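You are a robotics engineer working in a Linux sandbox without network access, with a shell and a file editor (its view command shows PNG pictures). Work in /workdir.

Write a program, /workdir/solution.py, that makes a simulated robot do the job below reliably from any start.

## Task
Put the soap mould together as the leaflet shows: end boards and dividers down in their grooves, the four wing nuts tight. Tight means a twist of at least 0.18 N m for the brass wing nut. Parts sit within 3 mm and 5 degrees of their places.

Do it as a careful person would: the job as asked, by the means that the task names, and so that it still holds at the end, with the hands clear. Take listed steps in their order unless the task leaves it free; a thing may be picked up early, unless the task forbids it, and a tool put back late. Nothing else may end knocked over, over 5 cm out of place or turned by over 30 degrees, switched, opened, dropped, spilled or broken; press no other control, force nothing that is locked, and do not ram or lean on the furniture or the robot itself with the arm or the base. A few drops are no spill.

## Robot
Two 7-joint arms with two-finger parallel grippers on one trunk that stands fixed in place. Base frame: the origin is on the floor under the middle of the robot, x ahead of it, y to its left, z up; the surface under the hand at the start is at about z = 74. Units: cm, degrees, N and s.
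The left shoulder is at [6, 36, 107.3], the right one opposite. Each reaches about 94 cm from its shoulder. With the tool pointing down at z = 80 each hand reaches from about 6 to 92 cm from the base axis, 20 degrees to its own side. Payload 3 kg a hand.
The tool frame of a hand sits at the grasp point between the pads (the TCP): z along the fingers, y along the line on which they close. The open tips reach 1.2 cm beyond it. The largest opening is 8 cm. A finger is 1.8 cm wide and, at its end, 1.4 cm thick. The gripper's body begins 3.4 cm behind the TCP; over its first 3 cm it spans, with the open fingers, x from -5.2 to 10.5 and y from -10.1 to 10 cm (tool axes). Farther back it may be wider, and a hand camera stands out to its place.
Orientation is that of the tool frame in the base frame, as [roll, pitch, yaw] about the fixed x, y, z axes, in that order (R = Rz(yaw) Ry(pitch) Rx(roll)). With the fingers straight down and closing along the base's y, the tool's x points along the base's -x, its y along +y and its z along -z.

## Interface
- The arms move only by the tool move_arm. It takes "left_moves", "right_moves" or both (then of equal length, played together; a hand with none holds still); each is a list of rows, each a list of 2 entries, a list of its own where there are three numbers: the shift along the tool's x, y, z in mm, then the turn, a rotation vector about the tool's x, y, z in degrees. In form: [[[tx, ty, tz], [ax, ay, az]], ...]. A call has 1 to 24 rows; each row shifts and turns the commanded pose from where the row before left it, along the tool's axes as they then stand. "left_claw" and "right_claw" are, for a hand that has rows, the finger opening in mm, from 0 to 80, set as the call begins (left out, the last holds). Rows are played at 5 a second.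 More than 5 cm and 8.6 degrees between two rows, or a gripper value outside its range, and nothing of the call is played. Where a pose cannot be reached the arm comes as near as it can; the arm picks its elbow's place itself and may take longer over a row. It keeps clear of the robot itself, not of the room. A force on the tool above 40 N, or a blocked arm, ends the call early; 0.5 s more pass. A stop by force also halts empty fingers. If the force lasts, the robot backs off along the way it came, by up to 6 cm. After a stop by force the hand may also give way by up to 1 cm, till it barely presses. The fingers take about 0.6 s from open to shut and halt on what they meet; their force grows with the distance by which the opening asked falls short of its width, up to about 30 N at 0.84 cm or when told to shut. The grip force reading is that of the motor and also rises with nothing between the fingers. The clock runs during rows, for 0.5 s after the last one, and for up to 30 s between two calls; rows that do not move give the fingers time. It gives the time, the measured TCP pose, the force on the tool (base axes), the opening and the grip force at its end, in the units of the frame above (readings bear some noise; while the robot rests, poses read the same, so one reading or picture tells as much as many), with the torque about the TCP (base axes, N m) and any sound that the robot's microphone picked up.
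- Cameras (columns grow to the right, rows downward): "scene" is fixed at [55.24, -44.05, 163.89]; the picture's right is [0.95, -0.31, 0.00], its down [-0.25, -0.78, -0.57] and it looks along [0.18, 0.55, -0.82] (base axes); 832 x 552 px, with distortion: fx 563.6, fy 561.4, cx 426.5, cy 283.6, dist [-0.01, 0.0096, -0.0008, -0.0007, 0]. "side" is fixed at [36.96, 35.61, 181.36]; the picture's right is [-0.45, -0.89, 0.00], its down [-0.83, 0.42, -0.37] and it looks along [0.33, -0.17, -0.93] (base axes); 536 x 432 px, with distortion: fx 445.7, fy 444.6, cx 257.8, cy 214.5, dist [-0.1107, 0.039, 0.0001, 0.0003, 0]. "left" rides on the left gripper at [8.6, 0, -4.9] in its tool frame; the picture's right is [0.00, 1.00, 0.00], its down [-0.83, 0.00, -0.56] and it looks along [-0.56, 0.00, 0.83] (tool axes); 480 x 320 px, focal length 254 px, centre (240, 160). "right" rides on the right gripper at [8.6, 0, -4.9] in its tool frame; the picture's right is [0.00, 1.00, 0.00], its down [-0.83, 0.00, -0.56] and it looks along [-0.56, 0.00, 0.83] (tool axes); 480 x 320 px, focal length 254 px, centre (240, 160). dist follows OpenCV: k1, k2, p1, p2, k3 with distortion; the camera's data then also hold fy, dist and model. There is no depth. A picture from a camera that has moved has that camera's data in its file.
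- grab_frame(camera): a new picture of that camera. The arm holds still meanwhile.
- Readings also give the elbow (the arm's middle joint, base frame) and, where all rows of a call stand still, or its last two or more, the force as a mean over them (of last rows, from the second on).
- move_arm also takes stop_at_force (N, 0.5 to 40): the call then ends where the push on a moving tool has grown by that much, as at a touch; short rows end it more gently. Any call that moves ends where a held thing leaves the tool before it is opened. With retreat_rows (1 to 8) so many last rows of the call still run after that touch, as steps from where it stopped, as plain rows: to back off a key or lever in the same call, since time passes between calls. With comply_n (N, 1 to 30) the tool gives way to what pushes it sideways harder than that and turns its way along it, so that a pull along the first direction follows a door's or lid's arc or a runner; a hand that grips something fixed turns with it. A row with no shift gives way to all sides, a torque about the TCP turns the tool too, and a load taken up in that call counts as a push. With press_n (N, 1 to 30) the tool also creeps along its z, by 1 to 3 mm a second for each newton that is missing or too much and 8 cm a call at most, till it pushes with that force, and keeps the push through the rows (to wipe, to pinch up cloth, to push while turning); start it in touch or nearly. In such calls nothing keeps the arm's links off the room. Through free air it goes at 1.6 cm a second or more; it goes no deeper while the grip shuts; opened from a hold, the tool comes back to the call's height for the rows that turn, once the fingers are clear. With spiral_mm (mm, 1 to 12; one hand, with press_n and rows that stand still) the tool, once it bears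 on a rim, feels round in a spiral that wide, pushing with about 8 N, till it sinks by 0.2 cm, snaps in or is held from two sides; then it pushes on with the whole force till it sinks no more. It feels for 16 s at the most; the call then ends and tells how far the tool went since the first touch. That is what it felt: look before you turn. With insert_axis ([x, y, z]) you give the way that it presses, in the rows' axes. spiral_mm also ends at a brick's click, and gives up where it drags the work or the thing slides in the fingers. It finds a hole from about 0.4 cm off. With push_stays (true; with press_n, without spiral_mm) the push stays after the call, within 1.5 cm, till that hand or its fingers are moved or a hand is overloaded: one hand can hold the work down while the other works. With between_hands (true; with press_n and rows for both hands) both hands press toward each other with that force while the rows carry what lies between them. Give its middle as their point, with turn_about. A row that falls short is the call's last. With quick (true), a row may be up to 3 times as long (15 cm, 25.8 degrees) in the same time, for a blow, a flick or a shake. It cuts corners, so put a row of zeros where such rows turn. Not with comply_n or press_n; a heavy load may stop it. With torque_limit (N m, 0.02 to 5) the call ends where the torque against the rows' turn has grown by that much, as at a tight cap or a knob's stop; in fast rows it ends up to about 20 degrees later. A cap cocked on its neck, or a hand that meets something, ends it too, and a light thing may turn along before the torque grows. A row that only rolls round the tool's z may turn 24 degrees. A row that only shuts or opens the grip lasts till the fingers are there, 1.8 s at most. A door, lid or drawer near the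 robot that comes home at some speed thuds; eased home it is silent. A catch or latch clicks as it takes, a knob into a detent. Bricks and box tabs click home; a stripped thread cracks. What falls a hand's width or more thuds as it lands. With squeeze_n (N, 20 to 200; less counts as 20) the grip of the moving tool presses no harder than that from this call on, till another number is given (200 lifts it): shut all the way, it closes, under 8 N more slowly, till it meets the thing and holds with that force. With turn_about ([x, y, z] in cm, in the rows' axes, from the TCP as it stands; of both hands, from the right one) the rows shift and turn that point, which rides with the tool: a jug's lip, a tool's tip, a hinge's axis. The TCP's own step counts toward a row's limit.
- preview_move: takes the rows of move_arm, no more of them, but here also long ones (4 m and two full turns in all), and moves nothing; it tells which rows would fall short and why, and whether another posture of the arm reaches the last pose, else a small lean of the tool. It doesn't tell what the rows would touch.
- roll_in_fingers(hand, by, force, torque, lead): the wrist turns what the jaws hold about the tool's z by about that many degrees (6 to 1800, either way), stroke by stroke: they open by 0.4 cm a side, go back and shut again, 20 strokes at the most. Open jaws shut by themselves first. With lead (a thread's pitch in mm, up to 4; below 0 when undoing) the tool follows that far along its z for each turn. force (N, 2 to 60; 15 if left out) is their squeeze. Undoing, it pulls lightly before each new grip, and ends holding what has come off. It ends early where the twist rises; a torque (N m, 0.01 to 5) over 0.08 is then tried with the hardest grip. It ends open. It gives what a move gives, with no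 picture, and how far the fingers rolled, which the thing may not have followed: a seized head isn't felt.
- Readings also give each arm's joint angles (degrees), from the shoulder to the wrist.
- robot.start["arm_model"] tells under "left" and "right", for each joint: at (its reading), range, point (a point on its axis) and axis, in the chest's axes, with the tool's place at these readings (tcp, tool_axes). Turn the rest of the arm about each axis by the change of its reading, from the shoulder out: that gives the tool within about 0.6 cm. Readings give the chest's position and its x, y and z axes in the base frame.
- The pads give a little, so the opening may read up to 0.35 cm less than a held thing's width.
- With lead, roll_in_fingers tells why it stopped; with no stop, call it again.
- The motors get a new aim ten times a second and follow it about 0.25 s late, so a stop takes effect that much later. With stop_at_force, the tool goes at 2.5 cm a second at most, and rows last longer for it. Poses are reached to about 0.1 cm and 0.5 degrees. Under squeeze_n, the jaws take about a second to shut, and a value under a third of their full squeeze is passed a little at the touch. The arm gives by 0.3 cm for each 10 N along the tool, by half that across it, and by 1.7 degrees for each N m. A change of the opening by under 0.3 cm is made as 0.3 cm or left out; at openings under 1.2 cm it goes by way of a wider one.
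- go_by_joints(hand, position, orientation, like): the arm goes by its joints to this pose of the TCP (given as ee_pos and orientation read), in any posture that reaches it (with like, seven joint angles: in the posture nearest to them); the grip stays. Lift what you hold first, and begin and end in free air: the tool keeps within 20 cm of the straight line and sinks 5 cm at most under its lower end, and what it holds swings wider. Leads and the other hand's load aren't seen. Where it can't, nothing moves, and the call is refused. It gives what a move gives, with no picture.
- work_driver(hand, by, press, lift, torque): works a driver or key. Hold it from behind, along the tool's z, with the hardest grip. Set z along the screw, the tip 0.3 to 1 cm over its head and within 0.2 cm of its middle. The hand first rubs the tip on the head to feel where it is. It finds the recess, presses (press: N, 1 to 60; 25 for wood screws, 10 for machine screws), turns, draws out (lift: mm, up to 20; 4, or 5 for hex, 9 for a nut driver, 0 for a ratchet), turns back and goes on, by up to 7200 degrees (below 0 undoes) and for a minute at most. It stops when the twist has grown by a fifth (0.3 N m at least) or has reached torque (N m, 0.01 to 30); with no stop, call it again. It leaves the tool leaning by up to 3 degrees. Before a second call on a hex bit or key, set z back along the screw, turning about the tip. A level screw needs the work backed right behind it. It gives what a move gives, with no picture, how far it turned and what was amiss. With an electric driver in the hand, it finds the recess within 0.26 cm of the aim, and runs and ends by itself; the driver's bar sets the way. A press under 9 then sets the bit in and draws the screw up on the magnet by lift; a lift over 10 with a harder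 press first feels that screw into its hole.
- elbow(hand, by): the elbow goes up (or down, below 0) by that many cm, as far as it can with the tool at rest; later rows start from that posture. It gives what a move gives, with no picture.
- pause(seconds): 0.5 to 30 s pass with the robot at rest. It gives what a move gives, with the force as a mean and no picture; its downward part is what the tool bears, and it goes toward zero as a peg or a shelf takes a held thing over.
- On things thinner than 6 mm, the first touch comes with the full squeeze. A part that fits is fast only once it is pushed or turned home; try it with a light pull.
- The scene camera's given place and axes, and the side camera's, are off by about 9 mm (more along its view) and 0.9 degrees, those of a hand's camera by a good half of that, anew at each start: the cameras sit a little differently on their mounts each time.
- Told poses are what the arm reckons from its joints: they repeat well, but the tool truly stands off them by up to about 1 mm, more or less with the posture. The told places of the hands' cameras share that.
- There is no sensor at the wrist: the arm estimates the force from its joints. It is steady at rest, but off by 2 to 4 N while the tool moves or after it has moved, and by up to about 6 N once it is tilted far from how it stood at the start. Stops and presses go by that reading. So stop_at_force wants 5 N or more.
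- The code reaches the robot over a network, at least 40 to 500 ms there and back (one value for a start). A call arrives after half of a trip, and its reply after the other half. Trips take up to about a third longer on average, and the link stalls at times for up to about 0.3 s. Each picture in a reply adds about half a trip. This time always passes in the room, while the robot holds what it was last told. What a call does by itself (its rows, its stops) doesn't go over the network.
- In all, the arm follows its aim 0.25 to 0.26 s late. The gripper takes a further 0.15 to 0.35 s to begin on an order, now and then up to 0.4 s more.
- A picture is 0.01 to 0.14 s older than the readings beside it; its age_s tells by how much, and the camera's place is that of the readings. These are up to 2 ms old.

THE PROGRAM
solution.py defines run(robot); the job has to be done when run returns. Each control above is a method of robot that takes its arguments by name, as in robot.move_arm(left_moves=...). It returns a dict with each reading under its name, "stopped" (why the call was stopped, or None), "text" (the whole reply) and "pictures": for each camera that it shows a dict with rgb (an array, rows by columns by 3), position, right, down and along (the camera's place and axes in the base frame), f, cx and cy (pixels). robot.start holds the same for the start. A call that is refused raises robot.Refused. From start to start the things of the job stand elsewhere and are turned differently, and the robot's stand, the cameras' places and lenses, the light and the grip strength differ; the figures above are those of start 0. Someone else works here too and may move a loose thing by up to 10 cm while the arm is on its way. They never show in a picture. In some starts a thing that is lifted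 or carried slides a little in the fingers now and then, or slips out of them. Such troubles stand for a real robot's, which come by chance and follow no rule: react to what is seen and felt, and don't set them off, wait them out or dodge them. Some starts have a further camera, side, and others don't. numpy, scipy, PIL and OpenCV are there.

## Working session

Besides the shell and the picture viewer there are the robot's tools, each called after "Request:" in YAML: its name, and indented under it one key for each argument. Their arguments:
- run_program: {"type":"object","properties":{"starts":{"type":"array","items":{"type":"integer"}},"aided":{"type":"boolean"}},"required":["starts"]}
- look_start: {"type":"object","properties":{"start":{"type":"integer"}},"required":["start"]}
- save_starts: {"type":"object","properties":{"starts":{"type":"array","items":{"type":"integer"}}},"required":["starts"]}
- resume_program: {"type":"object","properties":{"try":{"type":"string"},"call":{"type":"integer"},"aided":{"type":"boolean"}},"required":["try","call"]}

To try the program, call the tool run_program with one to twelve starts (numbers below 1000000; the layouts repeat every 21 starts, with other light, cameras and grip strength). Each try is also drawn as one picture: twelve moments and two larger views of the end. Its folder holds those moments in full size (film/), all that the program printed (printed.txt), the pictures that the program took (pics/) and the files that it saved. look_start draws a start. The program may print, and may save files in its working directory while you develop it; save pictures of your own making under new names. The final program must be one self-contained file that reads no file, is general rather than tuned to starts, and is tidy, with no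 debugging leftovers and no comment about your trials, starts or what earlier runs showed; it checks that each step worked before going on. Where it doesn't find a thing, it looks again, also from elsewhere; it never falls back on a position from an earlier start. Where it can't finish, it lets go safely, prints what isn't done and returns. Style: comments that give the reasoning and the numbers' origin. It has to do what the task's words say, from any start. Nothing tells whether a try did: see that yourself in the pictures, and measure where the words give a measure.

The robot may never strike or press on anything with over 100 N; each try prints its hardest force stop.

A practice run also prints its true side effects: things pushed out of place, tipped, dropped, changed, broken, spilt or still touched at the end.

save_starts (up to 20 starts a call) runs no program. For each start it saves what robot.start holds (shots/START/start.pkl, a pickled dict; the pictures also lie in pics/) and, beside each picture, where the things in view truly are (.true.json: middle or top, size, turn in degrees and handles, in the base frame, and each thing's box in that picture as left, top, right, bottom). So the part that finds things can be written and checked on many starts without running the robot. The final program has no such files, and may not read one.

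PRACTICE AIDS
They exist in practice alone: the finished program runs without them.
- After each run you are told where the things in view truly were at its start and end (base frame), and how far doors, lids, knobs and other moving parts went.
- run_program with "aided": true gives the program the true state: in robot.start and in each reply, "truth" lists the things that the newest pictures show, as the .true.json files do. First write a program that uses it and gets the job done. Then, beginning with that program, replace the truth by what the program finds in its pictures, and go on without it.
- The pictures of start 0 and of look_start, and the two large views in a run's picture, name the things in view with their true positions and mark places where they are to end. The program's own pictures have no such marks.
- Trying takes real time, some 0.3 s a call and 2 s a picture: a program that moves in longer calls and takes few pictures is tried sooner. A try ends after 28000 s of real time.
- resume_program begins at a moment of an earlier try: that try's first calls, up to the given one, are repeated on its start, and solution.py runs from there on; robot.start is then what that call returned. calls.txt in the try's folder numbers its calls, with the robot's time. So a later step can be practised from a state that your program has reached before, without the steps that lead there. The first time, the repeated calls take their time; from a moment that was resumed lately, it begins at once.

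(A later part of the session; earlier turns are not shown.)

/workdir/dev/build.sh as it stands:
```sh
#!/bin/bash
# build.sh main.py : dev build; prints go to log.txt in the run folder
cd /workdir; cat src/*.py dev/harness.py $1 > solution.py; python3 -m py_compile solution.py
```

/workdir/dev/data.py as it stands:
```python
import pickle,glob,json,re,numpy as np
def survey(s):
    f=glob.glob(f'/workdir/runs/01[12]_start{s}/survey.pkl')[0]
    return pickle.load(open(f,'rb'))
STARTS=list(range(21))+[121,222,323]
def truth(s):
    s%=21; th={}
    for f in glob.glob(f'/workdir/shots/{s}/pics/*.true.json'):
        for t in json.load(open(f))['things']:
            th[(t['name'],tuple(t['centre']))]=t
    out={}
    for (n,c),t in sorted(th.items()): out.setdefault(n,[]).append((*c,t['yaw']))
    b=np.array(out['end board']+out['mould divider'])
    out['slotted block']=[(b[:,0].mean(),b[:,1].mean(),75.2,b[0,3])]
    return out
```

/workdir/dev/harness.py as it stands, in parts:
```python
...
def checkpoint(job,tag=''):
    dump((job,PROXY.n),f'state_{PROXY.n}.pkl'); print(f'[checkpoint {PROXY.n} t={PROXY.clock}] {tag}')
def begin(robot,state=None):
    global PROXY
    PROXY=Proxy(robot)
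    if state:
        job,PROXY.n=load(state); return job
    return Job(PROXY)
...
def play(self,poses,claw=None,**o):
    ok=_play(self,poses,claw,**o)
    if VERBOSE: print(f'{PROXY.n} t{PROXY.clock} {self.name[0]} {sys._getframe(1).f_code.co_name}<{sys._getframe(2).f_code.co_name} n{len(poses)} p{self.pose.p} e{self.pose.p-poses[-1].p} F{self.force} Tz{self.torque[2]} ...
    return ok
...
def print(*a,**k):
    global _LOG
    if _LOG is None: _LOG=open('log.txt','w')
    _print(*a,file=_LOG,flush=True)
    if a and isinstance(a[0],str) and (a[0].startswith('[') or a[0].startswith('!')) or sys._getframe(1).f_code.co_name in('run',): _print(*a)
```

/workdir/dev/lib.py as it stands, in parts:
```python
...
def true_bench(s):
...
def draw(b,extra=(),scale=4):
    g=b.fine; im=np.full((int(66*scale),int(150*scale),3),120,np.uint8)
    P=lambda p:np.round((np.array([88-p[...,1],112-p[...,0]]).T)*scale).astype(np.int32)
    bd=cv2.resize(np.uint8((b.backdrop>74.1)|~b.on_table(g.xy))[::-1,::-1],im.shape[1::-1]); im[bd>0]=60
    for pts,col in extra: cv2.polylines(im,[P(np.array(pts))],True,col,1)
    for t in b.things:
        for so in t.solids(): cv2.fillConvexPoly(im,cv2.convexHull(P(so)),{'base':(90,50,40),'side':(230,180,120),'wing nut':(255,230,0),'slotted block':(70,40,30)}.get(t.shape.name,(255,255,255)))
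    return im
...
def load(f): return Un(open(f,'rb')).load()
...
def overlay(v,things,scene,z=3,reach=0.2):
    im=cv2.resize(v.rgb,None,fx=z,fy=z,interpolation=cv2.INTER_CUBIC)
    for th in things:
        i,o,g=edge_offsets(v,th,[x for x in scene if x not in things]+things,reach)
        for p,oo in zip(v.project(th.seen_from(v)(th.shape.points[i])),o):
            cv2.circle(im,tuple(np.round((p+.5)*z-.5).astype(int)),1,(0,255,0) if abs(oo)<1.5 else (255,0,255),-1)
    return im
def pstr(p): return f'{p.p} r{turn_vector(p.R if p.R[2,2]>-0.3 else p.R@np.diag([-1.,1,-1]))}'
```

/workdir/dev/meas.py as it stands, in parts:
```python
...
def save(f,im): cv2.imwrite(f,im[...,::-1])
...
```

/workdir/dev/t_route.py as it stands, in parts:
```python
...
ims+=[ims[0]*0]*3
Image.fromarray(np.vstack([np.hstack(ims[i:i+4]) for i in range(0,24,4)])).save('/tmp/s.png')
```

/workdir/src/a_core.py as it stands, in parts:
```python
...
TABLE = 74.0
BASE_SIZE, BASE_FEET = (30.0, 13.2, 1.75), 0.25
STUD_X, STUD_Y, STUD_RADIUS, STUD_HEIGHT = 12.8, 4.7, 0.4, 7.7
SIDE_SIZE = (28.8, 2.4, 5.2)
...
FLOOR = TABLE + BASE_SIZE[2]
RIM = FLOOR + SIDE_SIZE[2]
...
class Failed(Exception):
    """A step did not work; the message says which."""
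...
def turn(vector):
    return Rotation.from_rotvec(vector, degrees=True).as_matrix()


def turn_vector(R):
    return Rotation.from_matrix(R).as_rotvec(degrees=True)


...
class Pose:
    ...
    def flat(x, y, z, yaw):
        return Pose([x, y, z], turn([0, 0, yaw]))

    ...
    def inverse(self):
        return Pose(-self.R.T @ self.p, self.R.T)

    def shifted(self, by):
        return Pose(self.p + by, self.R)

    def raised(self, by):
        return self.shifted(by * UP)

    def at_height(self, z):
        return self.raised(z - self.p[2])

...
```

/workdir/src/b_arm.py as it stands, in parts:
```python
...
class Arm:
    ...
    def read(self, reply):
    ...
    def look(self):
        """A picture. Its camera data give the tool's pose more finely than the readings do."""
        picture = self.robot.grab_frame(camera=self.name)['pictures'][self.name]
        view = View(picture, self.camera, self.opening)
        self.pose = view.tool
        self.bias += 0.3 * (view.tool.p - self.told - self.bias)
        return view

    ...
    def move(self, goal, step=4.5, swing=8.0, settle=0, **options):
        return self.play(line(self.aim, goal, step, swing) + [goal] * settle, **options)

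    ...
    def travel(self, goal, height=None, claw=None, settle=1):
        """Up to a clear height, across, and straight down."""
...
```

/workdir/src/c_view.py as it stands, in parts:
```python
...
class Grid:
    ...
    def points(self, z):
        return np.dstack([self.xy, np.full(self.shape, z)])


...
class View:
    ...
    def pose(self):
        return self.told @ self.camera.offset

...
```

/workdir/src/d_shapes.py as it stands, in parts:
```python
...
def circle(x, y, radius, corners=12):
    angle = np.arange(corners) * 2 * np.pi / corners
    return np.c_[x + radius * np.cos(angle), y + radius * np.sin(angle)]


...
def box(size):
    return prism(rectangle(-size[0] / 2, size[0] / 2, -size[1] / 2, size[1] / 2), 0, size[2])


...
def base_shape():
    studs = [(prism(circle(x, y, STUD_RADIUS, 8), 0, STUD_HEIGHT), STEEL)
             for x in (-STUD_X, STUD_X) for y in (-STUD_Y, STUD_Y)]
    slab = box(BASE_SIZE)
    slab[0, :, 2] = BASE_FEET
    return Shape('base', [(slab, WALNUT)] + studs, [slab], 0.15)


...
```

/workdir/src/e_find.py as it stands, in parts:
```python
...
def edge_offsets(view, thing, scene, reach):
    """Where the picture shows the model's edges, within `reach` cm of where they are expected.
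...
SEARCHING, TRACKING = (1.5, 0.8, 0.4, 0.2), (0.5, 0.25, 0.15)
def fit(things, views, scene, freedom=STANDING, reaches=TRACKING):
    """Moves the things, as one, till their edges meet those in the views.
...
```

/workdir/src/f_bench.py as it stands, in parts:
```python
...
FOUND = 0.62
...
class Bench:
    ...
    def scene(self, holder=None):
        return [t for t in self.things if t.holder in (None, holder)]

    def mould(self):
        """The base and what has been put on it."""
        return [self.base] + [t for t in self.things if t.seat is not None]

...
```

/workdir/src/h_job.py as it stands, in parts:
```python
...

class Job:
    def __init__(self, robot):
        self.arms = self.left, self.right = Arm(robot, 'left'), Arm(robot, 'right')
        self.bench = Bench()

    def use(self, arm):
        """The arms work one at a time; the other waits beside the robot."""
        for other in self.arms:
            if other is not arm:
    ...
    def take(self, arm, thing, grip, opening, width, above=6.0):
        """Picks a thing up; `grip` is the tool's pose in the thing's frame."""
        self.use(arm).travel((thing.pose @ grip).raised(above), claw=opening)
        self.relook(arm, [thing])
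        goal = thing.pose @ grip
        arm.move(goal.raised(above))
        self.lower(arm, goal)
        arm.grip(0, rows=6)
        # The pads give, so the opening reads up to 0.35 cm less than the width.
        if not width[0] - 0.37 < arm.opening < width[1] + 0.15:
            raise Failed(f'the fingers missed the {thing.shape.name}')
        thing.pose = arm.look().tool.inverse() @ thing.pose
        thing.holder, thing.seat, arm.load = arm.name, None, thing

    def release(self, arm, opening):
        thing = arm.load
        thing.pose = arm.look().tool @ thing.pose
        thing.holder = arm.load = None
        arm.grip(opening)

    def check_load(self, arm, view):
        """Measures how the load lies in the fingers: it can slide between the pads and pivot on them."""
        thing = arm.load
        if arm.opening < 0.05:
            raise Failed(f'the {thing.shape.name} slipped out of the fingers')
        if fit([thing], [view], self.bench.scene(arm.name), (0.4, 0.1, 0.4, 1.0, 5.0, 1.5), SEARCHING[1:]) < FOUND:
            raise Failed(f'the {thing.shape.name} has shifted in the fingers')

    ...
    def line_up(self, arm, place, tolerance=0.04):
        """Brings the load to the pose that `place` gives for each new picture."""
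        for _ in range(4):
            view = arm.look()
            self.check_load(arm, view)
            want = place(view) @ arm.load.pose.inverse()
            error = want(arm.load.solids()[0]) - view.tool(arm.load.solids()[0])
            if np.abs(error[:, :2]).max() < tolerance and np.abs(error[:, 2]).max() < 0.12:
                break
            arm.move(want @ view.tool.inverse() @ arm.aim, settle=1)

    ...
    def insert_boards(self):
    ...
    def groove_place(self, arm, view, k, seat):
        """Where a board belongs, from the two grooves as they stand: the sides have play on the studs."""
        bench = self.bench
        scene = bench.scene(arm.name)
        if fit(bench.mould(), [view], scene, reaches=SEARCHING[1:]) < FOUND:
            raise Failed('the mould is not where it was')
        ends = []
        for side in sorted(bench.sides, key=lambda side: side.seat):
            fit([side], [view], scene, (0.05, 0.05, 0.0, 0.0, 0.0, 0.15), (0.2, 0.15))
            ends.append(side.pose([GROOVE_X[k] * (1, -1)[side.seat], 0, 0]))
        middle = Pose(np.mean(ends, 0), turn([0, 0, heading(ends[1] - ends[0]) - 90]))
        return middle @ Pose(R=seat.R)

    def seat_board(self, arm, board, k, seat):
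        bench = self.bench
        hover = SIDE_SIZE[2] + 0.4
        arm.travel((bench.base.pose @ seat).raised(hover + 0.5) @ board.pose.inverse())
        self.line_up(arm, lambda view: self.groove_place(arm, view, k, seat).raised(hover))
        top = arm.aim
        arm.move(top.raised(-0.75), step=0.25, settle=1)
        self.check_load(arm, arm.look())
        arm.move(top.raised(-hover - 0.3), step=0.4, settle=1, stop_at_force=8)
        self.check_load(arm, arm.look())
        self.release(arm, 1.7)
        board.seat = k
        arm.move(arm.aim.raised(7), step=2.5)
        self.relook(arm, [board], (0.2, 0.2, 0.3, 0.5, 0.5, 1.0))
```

Request:
resume_program:
  try: "runs/016_start20"
  call: 113
  aided: true

```text
start 20: the program ran to its end; ended at 228 s after 18 calls; force stops 0; side effects: none; picture: runs/019_start20/film.png
truly, at the start (base frame, cm): mould base middle [73.9, -5.5, 77.8], turned 6.0 degrees; mould side middle [75.5, 34.1, 76.6], turned 0.0 degrees; mould side middle [71.2, 51.2, 76.6], turned -104.0 degrees; end board middle [70.3, -24.2, 77.4], turned -92.0 degrees; mould divider middle [70.1, -28.2, 78.3], turned -92.0 degrees; mould divider middle [70.0, -32.2, 78.3], turned -92.0 degrees; mould divider middle [69.9, -36.2, 78.3], turned -92.0 degrees; mould divider middle [69.8, -40.2, 78.3], turned -92.0 degrees; end board middle [69.7, -44.2, 77.4], turned -92.0 degrees; brass wing nut middle [84.0, 16.8, 74.6], turned 160.0 degrees; brass wing nut middle [88.0, 25.4, 74.6], turned -31.0 degrees; brass wing nut middle [88.0, 8.2, 74.6], turned -41.0 degrees; brass wing nut middle [79.8, 28.3, 74.6], turned 35.0 degrees; slotted block middle [70.0, -34.2, 75.2], turned -92.0 degrees
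truly, at the end (base frame, cm): mould base middle [67.9, -1.1, 77.8], turned -64.0 degrees; mould side middle [63.6, -3.2, 78.4], turned -64.0 degrees; mould side middle [72.1, 0.9, 78.4], turned 116.0 degrees; end board middle [70.3, -24.2, 77.4], turned -92.0 degrees; mould divider middle [70.1, -28.2, 78.3], turned -92.0 degrees; mould divider middle [70.0, -32.2, 78.3], turned -92.0 degrees; mould divider middle [69.9, -36.2, 78.3], turned -92.0 degrees; mould divider middle [69.8, -40.2, 78.3], turned -92.0 degrees; end board middle [69.7, -44.2, 77.4], turned -92.0 degrees; brass wing nut middle [84.0, 16.8, 74.6], turned 160.0 degrees; brass wing nut middle [88.0, 25.4, 74.6], turned -31.0 degrees; brass wing nut middle [88.0, 8.2, 74.6], turned -41.0 degrees; brass wing nut middle [79.8, 28.3, 74.6], turned 35.0 degrees; slotted block middle [70.0, -34.2, 75.2], turned -92.0 degrees; leaflet middle [103.7, 9.6, 87.3], turned -89.0 degrees
{'name': 'mould base', 'centre': [67.9, -1.1, 77.8], 'size': [30.0, 13.2, 7.7], 'yaw': -64.0, 'tilt': 0, 'foot_top_z': [74.0, 81.7]}
{'name': 'mould side', 'centre': [63.6, -3.2, 78.4], 'size': [28.8, 2.4, 5.2], 'yaw': -64.0, 'tilt': 0, 'foot_top_z': [75.8, 81.0]}
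{'name': 'mould side', 'centre': [72.1, 0.9, 78.4], 'size': [28.8, 2.4, 5.2], 'yaw': 116.0, 'tilt': 0, 'foot_top_z': [75.8, 81.0]}
['[67.89 -1.   73.9 ] r[  0.     0.   115.71]', '[72.19  1.06 75.76] r[ -0.2   -0.11 115.52]', '[63.67 -3.07 75.77] r[ -0.03  -0.16 -64.21]']
```

```bash
cd /workdir && cat > dev/t_base.py <<'EOF'
from lib import *
views,b=load('/workdir/runs/019_start20/mould_views.pkl')
b.base.pose=b.base.pose.at_height(74)
sc=b.scene()
fit([b.base],views,sc,(1,1,0,0,0,3))
for s in b.sides: print(fit([s],views,sc,(.3,.3,.3,1,1,1)),pstr(s.pose), b.base.pose.inverse()(s.pose.p))
print(pstr(b.base.pose))
for th in [b.base]+b.sides[:1]:
  J=[];O=[]
  for v in views:
    i,o,g=edge_offsets(v,th,sc,0.25); ok=np.isfinite(o); i,o,g=i[ok],o[ok],g[ok]@th.pose.R
    P=th.shape.points[i]; lo,hi=th.shape.low,th.shape.high
    zt=1.75 if th is b.base else 5.2; zb=.25 if th is b.base else 0
    top=np.abs(P[:,2]-zt)<.01; bot=np.abs(P[:,2]-zb)<.01
    ex=np.abs(np.abs(P[:,0])-hi[0])<.01; ey=np.abs(np.abs(P[:,1])-hi[1])<.01
    J.append(np.c_[g[:,0],g[:,1],g[:,1]*P[:,0]-g[:,0]*P[:,1],g[:,2]*top,g[:,2]*bot,g[:,0]*np.sign(P[:,0])*ex*top,g[:,1]*np.sign(P[:,1])*ey*top,g[:,0]*np.sign(P[:,0])*ex*bot,g[:,1]*np.sign(P[:,1])*ey*bot]);O.append(o)
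  J=np.concatenate(J);O=np.concatenate(O)
  r=least_squares(lambda x:np.r_[J@x-O,x*3],np.zeros(9),loss='cauchy',f_scale=.6)
  print(th.shape.name,'x y yaw top bottom Lt Wt Lb Wb',r.x,np.median(np.abs(r.fun)),(J!=0).sum(0))
v=views[0]; Image.fromarray(np.vstack([overlay(views[k],b.mould(),sc)[100:700] for k in (0,2)])).save('/tmp/s.png')
EOF
cd dev && python3 t_base.py
```

```text
0.978448275862069 [72.191  1.063 75.747] r[ -0.262  -0.305 115.603] [-0.046 -4.789  1.747]
0.9653739612188366 [63.638 -3.088 75.741] r[ -0.079  -0.057 -64.143] [-0.077  4.718  1.741]
[67.856 -0.972 74.   ] r[  0.    0.  115.7]
base x y yaw top bottom Lt Wt Lb Wb [-0.01  -0.011 -0.    -0.054  0.037 -0.024 -0.006 -0.    -0.038] 0.14158207158681624 [267 267 267 185  52 124  61   0  52]
side x y yaw top bottom Lt Wt Lb Wb [-0.001  0.002 -0.     0.001  0.    -0.006 -0.005  0.     0.   ] 0.18044548234516955 [688 688 688 648   0  23 318   0   0]
```

View /tmp/s.png

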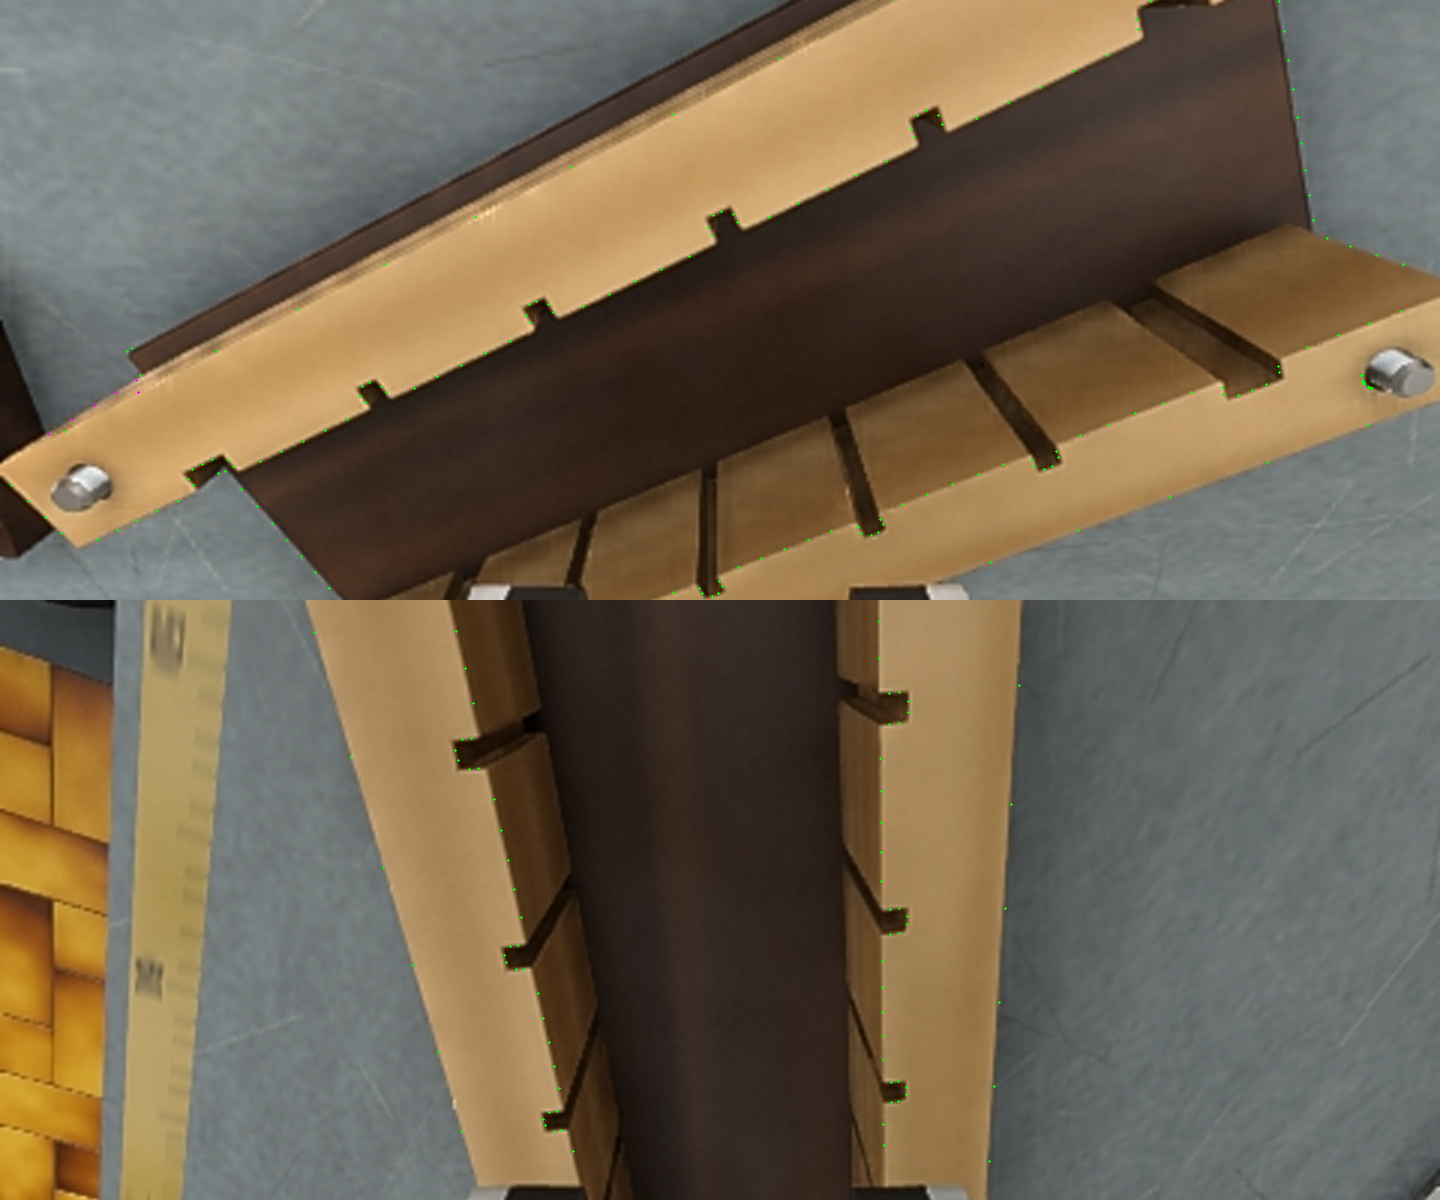

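```bash
cd /workdir && python3 - <<'EOF'
def sub(p,a,b,n=1):
    s=open(p).read(); assert a in s,(p,a); open(p,'w').write(s.replace(a,b) if n==0 else s.replace(a,b,n))
sub('src/a_core.py',"BASE_SIZE, BASE_FEET = (30.0, 13.2, 1.75), 0.25","BASE_SIZE = (30.0, 13.2, 1.8)")
sub('src/d_shapes.py',"""    slab = box(BASE_SIZE)
    slab[0, :, 2] = BASE_FEET
""","""    # It stands on 2 mm feet, and its bevelled edges show 1 mm inside its faces.
    slab = box(BASE_SIZE)
    slab[:, :, 2] = [[0.3], [BASE_SIZE[2] - 0.1]]
""")
sub('src/h_job.py',"""        thing.pose = arm.look().tool.inverse() @ thing.pose
""","""        thing.pose = arm.gripped = between_pads(arm.look().tool.inverse() @ thing.pose)
""")
sub('src/h_job.py',"""        if fit([thing], [view], self.bench.scene(arm.name), (0.4, 0.1, 0.4, 1.0, 5.0, 1.5), SEARCHING[1:]) < FOUND:
""","""        thing.pose = arm.gripped
        if fit([thing], [view], self.bench.scene(arm.name), (0.01, 0.03, 0.01, 0.3, 0.05, 0.3)) < 0.3:
""")
sub('src/h_job.py',"""class Job:""",'''def between_pads(pose):
    """The pose in the tool frame once the pads have centred a thing and turned it square to them."""
    axis = pose.R[:, np.abs(pose.R[1]).argmax()]
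    pose = Pose(R=turn(np.degrees(np.cross(axis * np.sign(axis[1]), [0, 1, 0])))) @ pose
    return pose.shifted([0, -pose.p[1], 0])


class Job:''')
sub('src/h_job.py',"""        if fit(bench.mould(), [view], scene, reaches=SEARCHING[1:]) < FOUND:
            raise Failed('the mould is not where it was')""","""        if fit(bench.mould(), [view], scene, reaches=SEARCHING[1:]) < FOUND:
            raise Failed('the mould is not where it was')""")
sub('src/h_job.py',"""            if np.abs(error[:, :2]).max() < tolerance""","""            print('    line_up',np.abs(error).max(0),'aim-tool',arm.aim.p-view.tool.p,turn_vector(arm.aim.R@view.tool.R.T),'want-tool',want.p-view.tool.p,turn_vector(want.R@view.tool.R.T))
            if np.abs(error[:, :2]).max() < tolerance""")
sub('src/h_job.py',"hover = SIDE_SIZE[2] + 0.4","hover = SIDE_SIZE[2] + 0.2")
EOF
cat > dev/x2.py <<'EOF'
def run(robot):
    job=begin(robot,'/workdir/runs/016_start20/state_113.pkl')
    job.bench.base.pose=job.bench.base.pose.at_height(74)
    try:
        job.insert_boards(); checkpoint(job)
    except Exception: print(traceback.format_exc()[-500:])
EOF
dev/build.sh dev/x2.py
```

```text
(no output)
```

Request:
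resume_program:
  try: "runs/016_start20"
  call: 113

```text
start 20: the program ran to its end; ended at 237 s after 21 calls; force stops 0; side effects: mould end is still touched; picture: runs/020_start20/film.png
truly, at the start (base frame, cm): mould base middle [73.9, -5.5, 77.8], turned 6.0 degrees; mould side middle [75.5, 34.1, 76.6], turned 0.0 degrees; mould side middle [71.2, 51.2, 76.6], turned -104.0 degrees; end board middle [70.3, -24.2, 77.4], turned -92.0 degrees; mould divider middle [70.1, -28.2, 78.3], turned -92.0 degrees; mould divider middle [70.0, -32.2, 78.3], turned -92.0 degrees; mould divider middle [69.9, -36.2, 78.3], turned -92.0 degrees; mould divider middle [69.8, -40.2, 78.3], turned -92.0 degrees; end board middle [69.7, -44.2, 77.4], turned -92.0 degrees; brass wing nut middle [84.0, 16.8, 74.6], turned 160.0 degrees; brass wing nut middle [88.0, 25.4, 74.6], turned -31.0 degrees; brass wing nut middle [88.0, 8.2, 74.6], turned -41.0 degrees; brass wing nut middle [79.8, 28.3, 74.6], turned 35.0 degrees; slotted block middle [70.0, -34.2, 75.2], turned -92.0 degrees
truly, at the end (base frame, cm): mould base middle [67.9, -1.1, 77.8], turned -64.0 degrees; mould side middle [63.6, -3.2, 78.4], turned -64.0 degrees; mould side middle [72.1, 0.9, 78.4], turned 116.0 degrees; end board middle [70.3, -24.2, 77.4], turned -92.0 degrees; mould divider middle [70.1, -28.2, 78.3], turned -92.0 degrees; mould divider middle [70.0, -32.2, 78.3], turned -92.0 degrees; mould divider middle [69.9, -36.2, 78.3], turned -92.0 degrees; mould divider middle [69.8, -40.2, 78.3], turned -92.0 degrees; end board middle [72.4, -10.3, 78.4], turned -64.0 degrees; brass wing nut middle [84.0, 16.8, 74.6], turned 160.0 degrees; brass wing nut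 middle [88.0, 25.4, 74.6], turned -31.0 degrees; brass wing nut middle [88.0, 8.2, 74.6], turned -41.0 degrees; brass wing nut middle [79.8, 28.3, 74.6], turned 35.0 degrees; slotted block middle [70.0, -34.2, 75.2], turned -92.0 degrees; leaflet middle [103.7, 9.6, 87.3], turned -89.0 degrees
run
    job.insert_boards(); checkpoint(job)
    ~~~~~~~~~~~~~~~~~^^
  File "solution.py", line 1230, in insert_boards
    self.seat_board(arm, board, k, seat)
    ~~~~~~~~~~~~~~~^^^^^^^^^^^^^^^^^^^^^
  File "solution.py", line 1254, in seat_board
    self.check_load(arm, arm.look())
    ~~~~~~~~~~~~~~~^^^^^^^^^^^^^^^^^
  File "solution.py", line 1125, in check_load
    raise Failed(f'the {thing.shape.name} has shifted in the fingers')
<run_path>.Failed: the end board has shifted in the fingers
```

```bash
cd /workdir && cut -c1-170 runs/020_start20/log.txt | sed -n 7,42p | grep -v "fit side"
```

```text
122 t222.3 r travel<seat_board n15 p[ 72.11 -10.41  86.53] e[-0.07 -0.04 -0.11] F[0.1 0.3 0.9] Tz-0.1 o0.91
    fit end board held share 0.97 [ 0.18 -0.01  4.94] r[-0.04 -0.32 89.88] d[-0.   -0.01 -0.  ] [ 0.18 -0.   -0.12]
    fit base+2  share 0.85 [67.88 -1.1  73.96] r[  0.     0.   115.78] d[-0.02 -0.09 -0.04] [0.   0.   0.07]
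    line_up [0.13 0.06 0.46] aim-tool [0.09 0.06 0.1 ] [-0.02  0.07  0.34] want-tool [ 0.12 -0.02 -0.46] [-0.18 -0.01  0.31]
124 t224.3 r move<line_up n2 p[ 72.21 -10.39  86.17] e[-0.09  0.   -0.01] F[-0.6  0.1  1.2] Tz-0.08 o0.91
    fit end board held share 1.00 [ 0.18 -0.01  4.94] r[-0.   -0.36 89.89] d[-0.   -0.01 -0.  ] [ 0.23 -0.   -0.11]
    fit base+2  share 0.86 [67.86 -1.09 73.96] r[  0.    0.  115.8] d[-0.01  0.    0.  ] [0.   0.   0.02]
    line_up [0.03 0.08 0.07] aim-tool [0.11 0.01 0.04] [-0.21  0.02  0.15] want-tool [ 0.02 -0.05 -0.06] [-0.23 -0.07 -0.23]
126 t226.3 r move<line_up n2 p[ 72.23 -10.47  86.02] e[-0.08 -0.03 -0.1 ] F[-0.3  0.   1.8] Tz-0.06 o0.91
    fit end board held share 1.00 [0.18 0.   4.94] r[-0.07 -0.29 89.91] d[-0.  0. -0.] [ 0.14 -0.   -0.09]
    fit base+2  share 0.86 [67.89 -1.11 73.97] r[  0.     0.   115.79] d[ 0.02 -0.01  0.01] [ 0.    0.   -0.01]
    line_up [0.03 0.08 0.06] aim-tool [0.08 0.06 0.08] [ 0.02  0.14 -0.09] want-tool [-0.01  0.04  0.06] [ 0.31  0.16 -0.26]
128 t228.3 r move<line_up n2 p[ 72.25 -10.48  86.13] e[-0.05 -0.08 -0.04] F[-0.3  0.1  1. ] Tz-0.14 o0.91
    fit end board held share 0.97 [ 0.18 -0.    4.94] r[-0.03 -0.33 89.94] d[-0. -0. -0.] [ 0.19 -0.   -0.06]
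    fit base+2  share 0.85 [67.87 -1.1  73.97] r[  0.     0.   115.79] d[-0.01  0.01 -0.  ] [ 0.  0. -0.]
    line_up [0.02 0.06 0.04] aim-tool [0.07 0.1  0.05] [-0.14  0.14  0.15] want-tool [-0.01  0.04 -0.04] [-0.2  -0.03  0.28]
130 t230.3 r move<line_up n2 p[ 72.25 -10.42  86.07] e[-0.05 -0.06 -0.07] F[-0.3  0.1  0.8] Tz-0.28 o0.91
131 t232.0 r move<seat_board n4 p[ 72.2  -10.41  85.32] e[-0.1  -0.05 -0.07] F[-0.6  0.6  1.1] Tz0.07 o0.91
    fit end board held share 1.00 [0.18 0.   4.94] r[-0.08 -0.27 89.94] d[-0.  0. -0.] [ 0.12  0.   -0.06]
133 t236.3 r move<seat_board n14 p[ 72.31 -10.36  80.66] e[ 0.01 -0.    0.22] F[-1.3  0.3  5.9] Tz-0.18 o0.91
    fit end board held share 0.00 [0.18 0.   4.94] r[-0.18 -0.18 90.  ] d[0. 0. 0.] [ 0. -0. -0.]
run
    job.insert_boards(); checkpoint(job)
    ~~~~~~~~~~~~~~~~~^^
  File "solution.py", line 1230, in insert_boards
    self.seat_board(arm, board, k, seat)
    ~~~~~~~~~~~~~~~^^^^^^^^^^^^^^^^^^^^^
  File "solution.py", line 1254, in seat_board
```

```bash
cd /workdir && cat > dev/x3.py <<'EOF'
OFFS=[(0.15,0,0),(0,0.2,0),(0,0,0),(0.12,0,0),(0,0.2,0),(0.1,-0.1,1.0)]
def seat_board(self, arm, board, k, seat):
    bench = self.bench
    hover = SIDE_SIZE[2] + 0.25
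    arm.travel((bench.base.pose @ seat).raised(hover + 0.5) @ board.pose.inverse())
    o=OFFS.pop(0)
    self.line_up(arm, lambda view: self.groove_place(arm, view, k, seat).raised(hover)@Pose.flat(o[0],o[1],0,o[2]),0.08)
    top = arm.aim
    arm.move(top.raised(-0.55), step=0.15, settle=1)
    v=arm.look(); print('[',board.shape.name,o,'sunk',round(RIM-(v.tool@board.pose).p[2],2),arm.force)
    if RIM-(v.tool@board.pose).p[2]<0.15:
        arm.play([arm.aim],press_n=6,spiral_mm=3,insert_axis=(-arm.aim.R[2]).tolist()); arm.aim=arm.pose
        print('[',PROXY.lastmove['text'][:330],PROXY.clock)
        v=arm.look(); print('[ sunk',round(RIM-(v.tool@board.pose).p[2],2),arm.force)
        top=v.tool.at_height(top.p[2])
    arm.move(top.raised(-hover - 0.3), step=0.4, settle=1, stop_at_force=8)
    v=arm.look(); print('[ above floor',round((v.tool@board.pose).p[2]-FLOOR,2),arm.force)
    self.release(arm, 1.7)
    board.seat = k
    arm.move(arm.aim.raised(7), step=2.5)
    fit([board],[arm.look()],bench.scene(),(0.2, 0.2, 0.3, 0.5, 0.5, 1.0))
Job.seat_board=seat_board
def run(robot):
    job=begin(robot,'/workdir/runs/016_start20/state_113.pkl')
    job.bench.base.pose=job.bench.base.pose.at_height(74)
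    try:
        job.insert_boards(); checkpoint(job)
    except Exception: print(traceback.format_exc()[-500:])
EOF
dev/build.sh dev/x3.py
```

```text
(no output)
```

Request:
resume_program:
  try: "runs/016_start20"
  call: 113

```text
start 20: the program ran to its end; ended at 392 s after 112 calls; force stops 0; side effects: none; picture: runs/021_start20/film.png
truly, at the start (base frame, cm): mould base middle [73.9, -5.5, 77.8], turned 6.0 degrees; mould side middle [75.5, 34.1, 76.6], turned 0.0 degrees; mould side middle [71.2, 51.2, 76.6], turned -104.0 degrees; end board middle [70.3, -24.2, 77.4], turned -92.0 degrees; mould divider middle [70.1, -28.2, 78.3], turned -92.0 degrees; mould divider middle [70.0, -32.2, 78.3], turned -92.0 degrees; mould divider middle [69.9, -36.2, 78.3], turned -92.0 degrees; mould divider middle [69.8, -40.2, 78.3], turned -92.0 degrees; end board middle [69.7, -44.2, 77.4], turned -92.0 degrees; brass wing nut middle [84.0, 16.8, 74.6], turned 160.0 degrees; brass wing nut middle [88.0, 25.4, 74.6], turned -31.0 degrees; brass wing nut middle [88.0, 8.2, 74.6], turned -41.0 degrees; brass wing nut middle [79.8, 28.3, 74.6], turned 35.0 degrees; slotted block middle [70.0, -34.2, 75.2], turned -92.0 degrees
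truly, at the end (base frame, cm): mould base middle [67.9, -1.1, 77.8], turned -64.0 degrees; mould side middle [63.6, -3.2, 78.4], turned -64.0 degrees; mould side middle [72.1, 1.0, 78.4], turned 116.0 degrees; end board middle [63.3, 8.2, 78.4], turned -64.0 degrees; mould divider middle [65.4, 4.4, 79.3], turned -63.0 degrees; mould divider middle [66.9, 0.7, 79.3], turned -64.0 degrees; mould divider middle [68.8, -2.8, 79.3], turned -64.0 degrees; mould divider middle [70.5, -6.4, 79.3], turned -64.0 degrees; end board middle [72.3, -10.3, 78.4], turned -64.0 degrees; brass wing nut middle [84.0, 16.8, 74.6], turned 160.0 degrees; brass wing nut middle [88.0, 25.4, 74.6], turned -31.0 degrees; brass wing nut middle [88.0, 8.2, 74.6], turned -41.0 degrees; brass wing nut middle [79.8, 28.3, 74.6], turned 35.0 degrees; leaflet middle [103.7, 9.6, 87.3], turned -89.0 degrees; slotted block middle [70.0, -34.3, 75.2], turned -92.0 degrees
[ end board (0.15, 0, 0) sunk 0.3 [ 0.5 -2.3  4.1]
[ above floor -0.09 [1.  0.9 4.8]
[ end board (0, 0.2, 0) sunk 0.37 [-0.6 -0.2  1.6]
[ above floor 0.57 [-0.6 -0.1  0.8]
[ divider (0, 0, 0) sunk 0.3 [-0.3  0.5  1. ]
[ above floor -0.04 [-0.1  0.8  6. ]
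[ divider (0.12, 0, 0) sunk 0.33 [0.5 0.2 1.6]
[ above floor -0.05 [ 0.7 -2.3  5.2]
[ divider (0, 0.2, 0) sunk 0.07 [-0.7 -0.6  5.4]
[ clock: 354.4
left_ee_pos: [46.06, 41.94, 102.92]
left_orientation: [179.9, 0.1, -179.9]
left_contact_force: [-0.4, -1.3, -0.3]
left_mean force: [-0.24, -1.13, -0.4]
left_wrist_torque: [0.03, 0.02, -0.01]
left_opening: 3.61
left_finger_force: 0.0
left_joint angles: [-6.7, -22.0, -1.7, 148.3, -0.9, 53.6, -7.6]
left_elbow: [1.8, 35 354.4
[ sunk 5.01 [0.7 0.2 2.8]
[ above floor 0.13 [0.3 0.3 1.4]
[ divider (0.1, -0.1, 1.0) sunk 0.37 [ 0.7 -0.7  1.6]
[ above floor -0.04 [ 0.8 -1.   1.4]
[checkpoint 225 t=391.0]
```

```bash
cd /workdir
cat dev/t_route.py; cd dev; cat > t_lay.py <<'EOF'
from lib import *
ims=[]
for s in range(21):
    b=true_bench(s); im=draw(b,scale=3.4).copy(); cv2.putText(im,str(s),(5,20),0,.7,(255,255,255),2)
    for sh in (36,-36): cv2.circle(im,(int((88-sh)*3.4),int((112-6)*3.4)),int(78.3*3.4),(0,200,0),1)
    ims.append(im)
Image.fromarray(np.vstack([np.hstack(ims[i:i+3]) for i in range(0,21,3)])).save('/tmp/s.png')
EOF
python3 t_lay.py
```

```text
from lib import *
arms=[FakeArm('left'),FakeArm('right')]; ims=[]
for s in range(21):
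    b=true_bench(s); t0=time.time()
    r=BaseRoute(b,arms,[b.block]+b.sides+b.boards,b.nuts); out=r.plan(); ex=[]
    if out:
        (arm,flip,leg),st=out; print(s,arm.name,flip,len(leg),len(st),st[0],st[-1],round(time.time()-t0,1))
        R=rectangle(-15,15,-6.6,6.6)
        ex=[(standing(*x)(np.c_[R,np.zeros(4)]),(150,200,150)) for x in st[::3]]+[(standing(*st[-1])(np.c_[R,np.zeros(4)]),(255,0,0))]
    else: print(s,None)
    im=draw(b,ex,3); cv2.putText(im,str(s),(3,15),0,.5,(255,255,255)); ims.append(im)
ims+=[ims[0]*0]*3
Image.fromarray(np.vstack([np.hstack(ims[i:i+4]) for i in range(0,24,4)])).save('/tmp/s.png')
```

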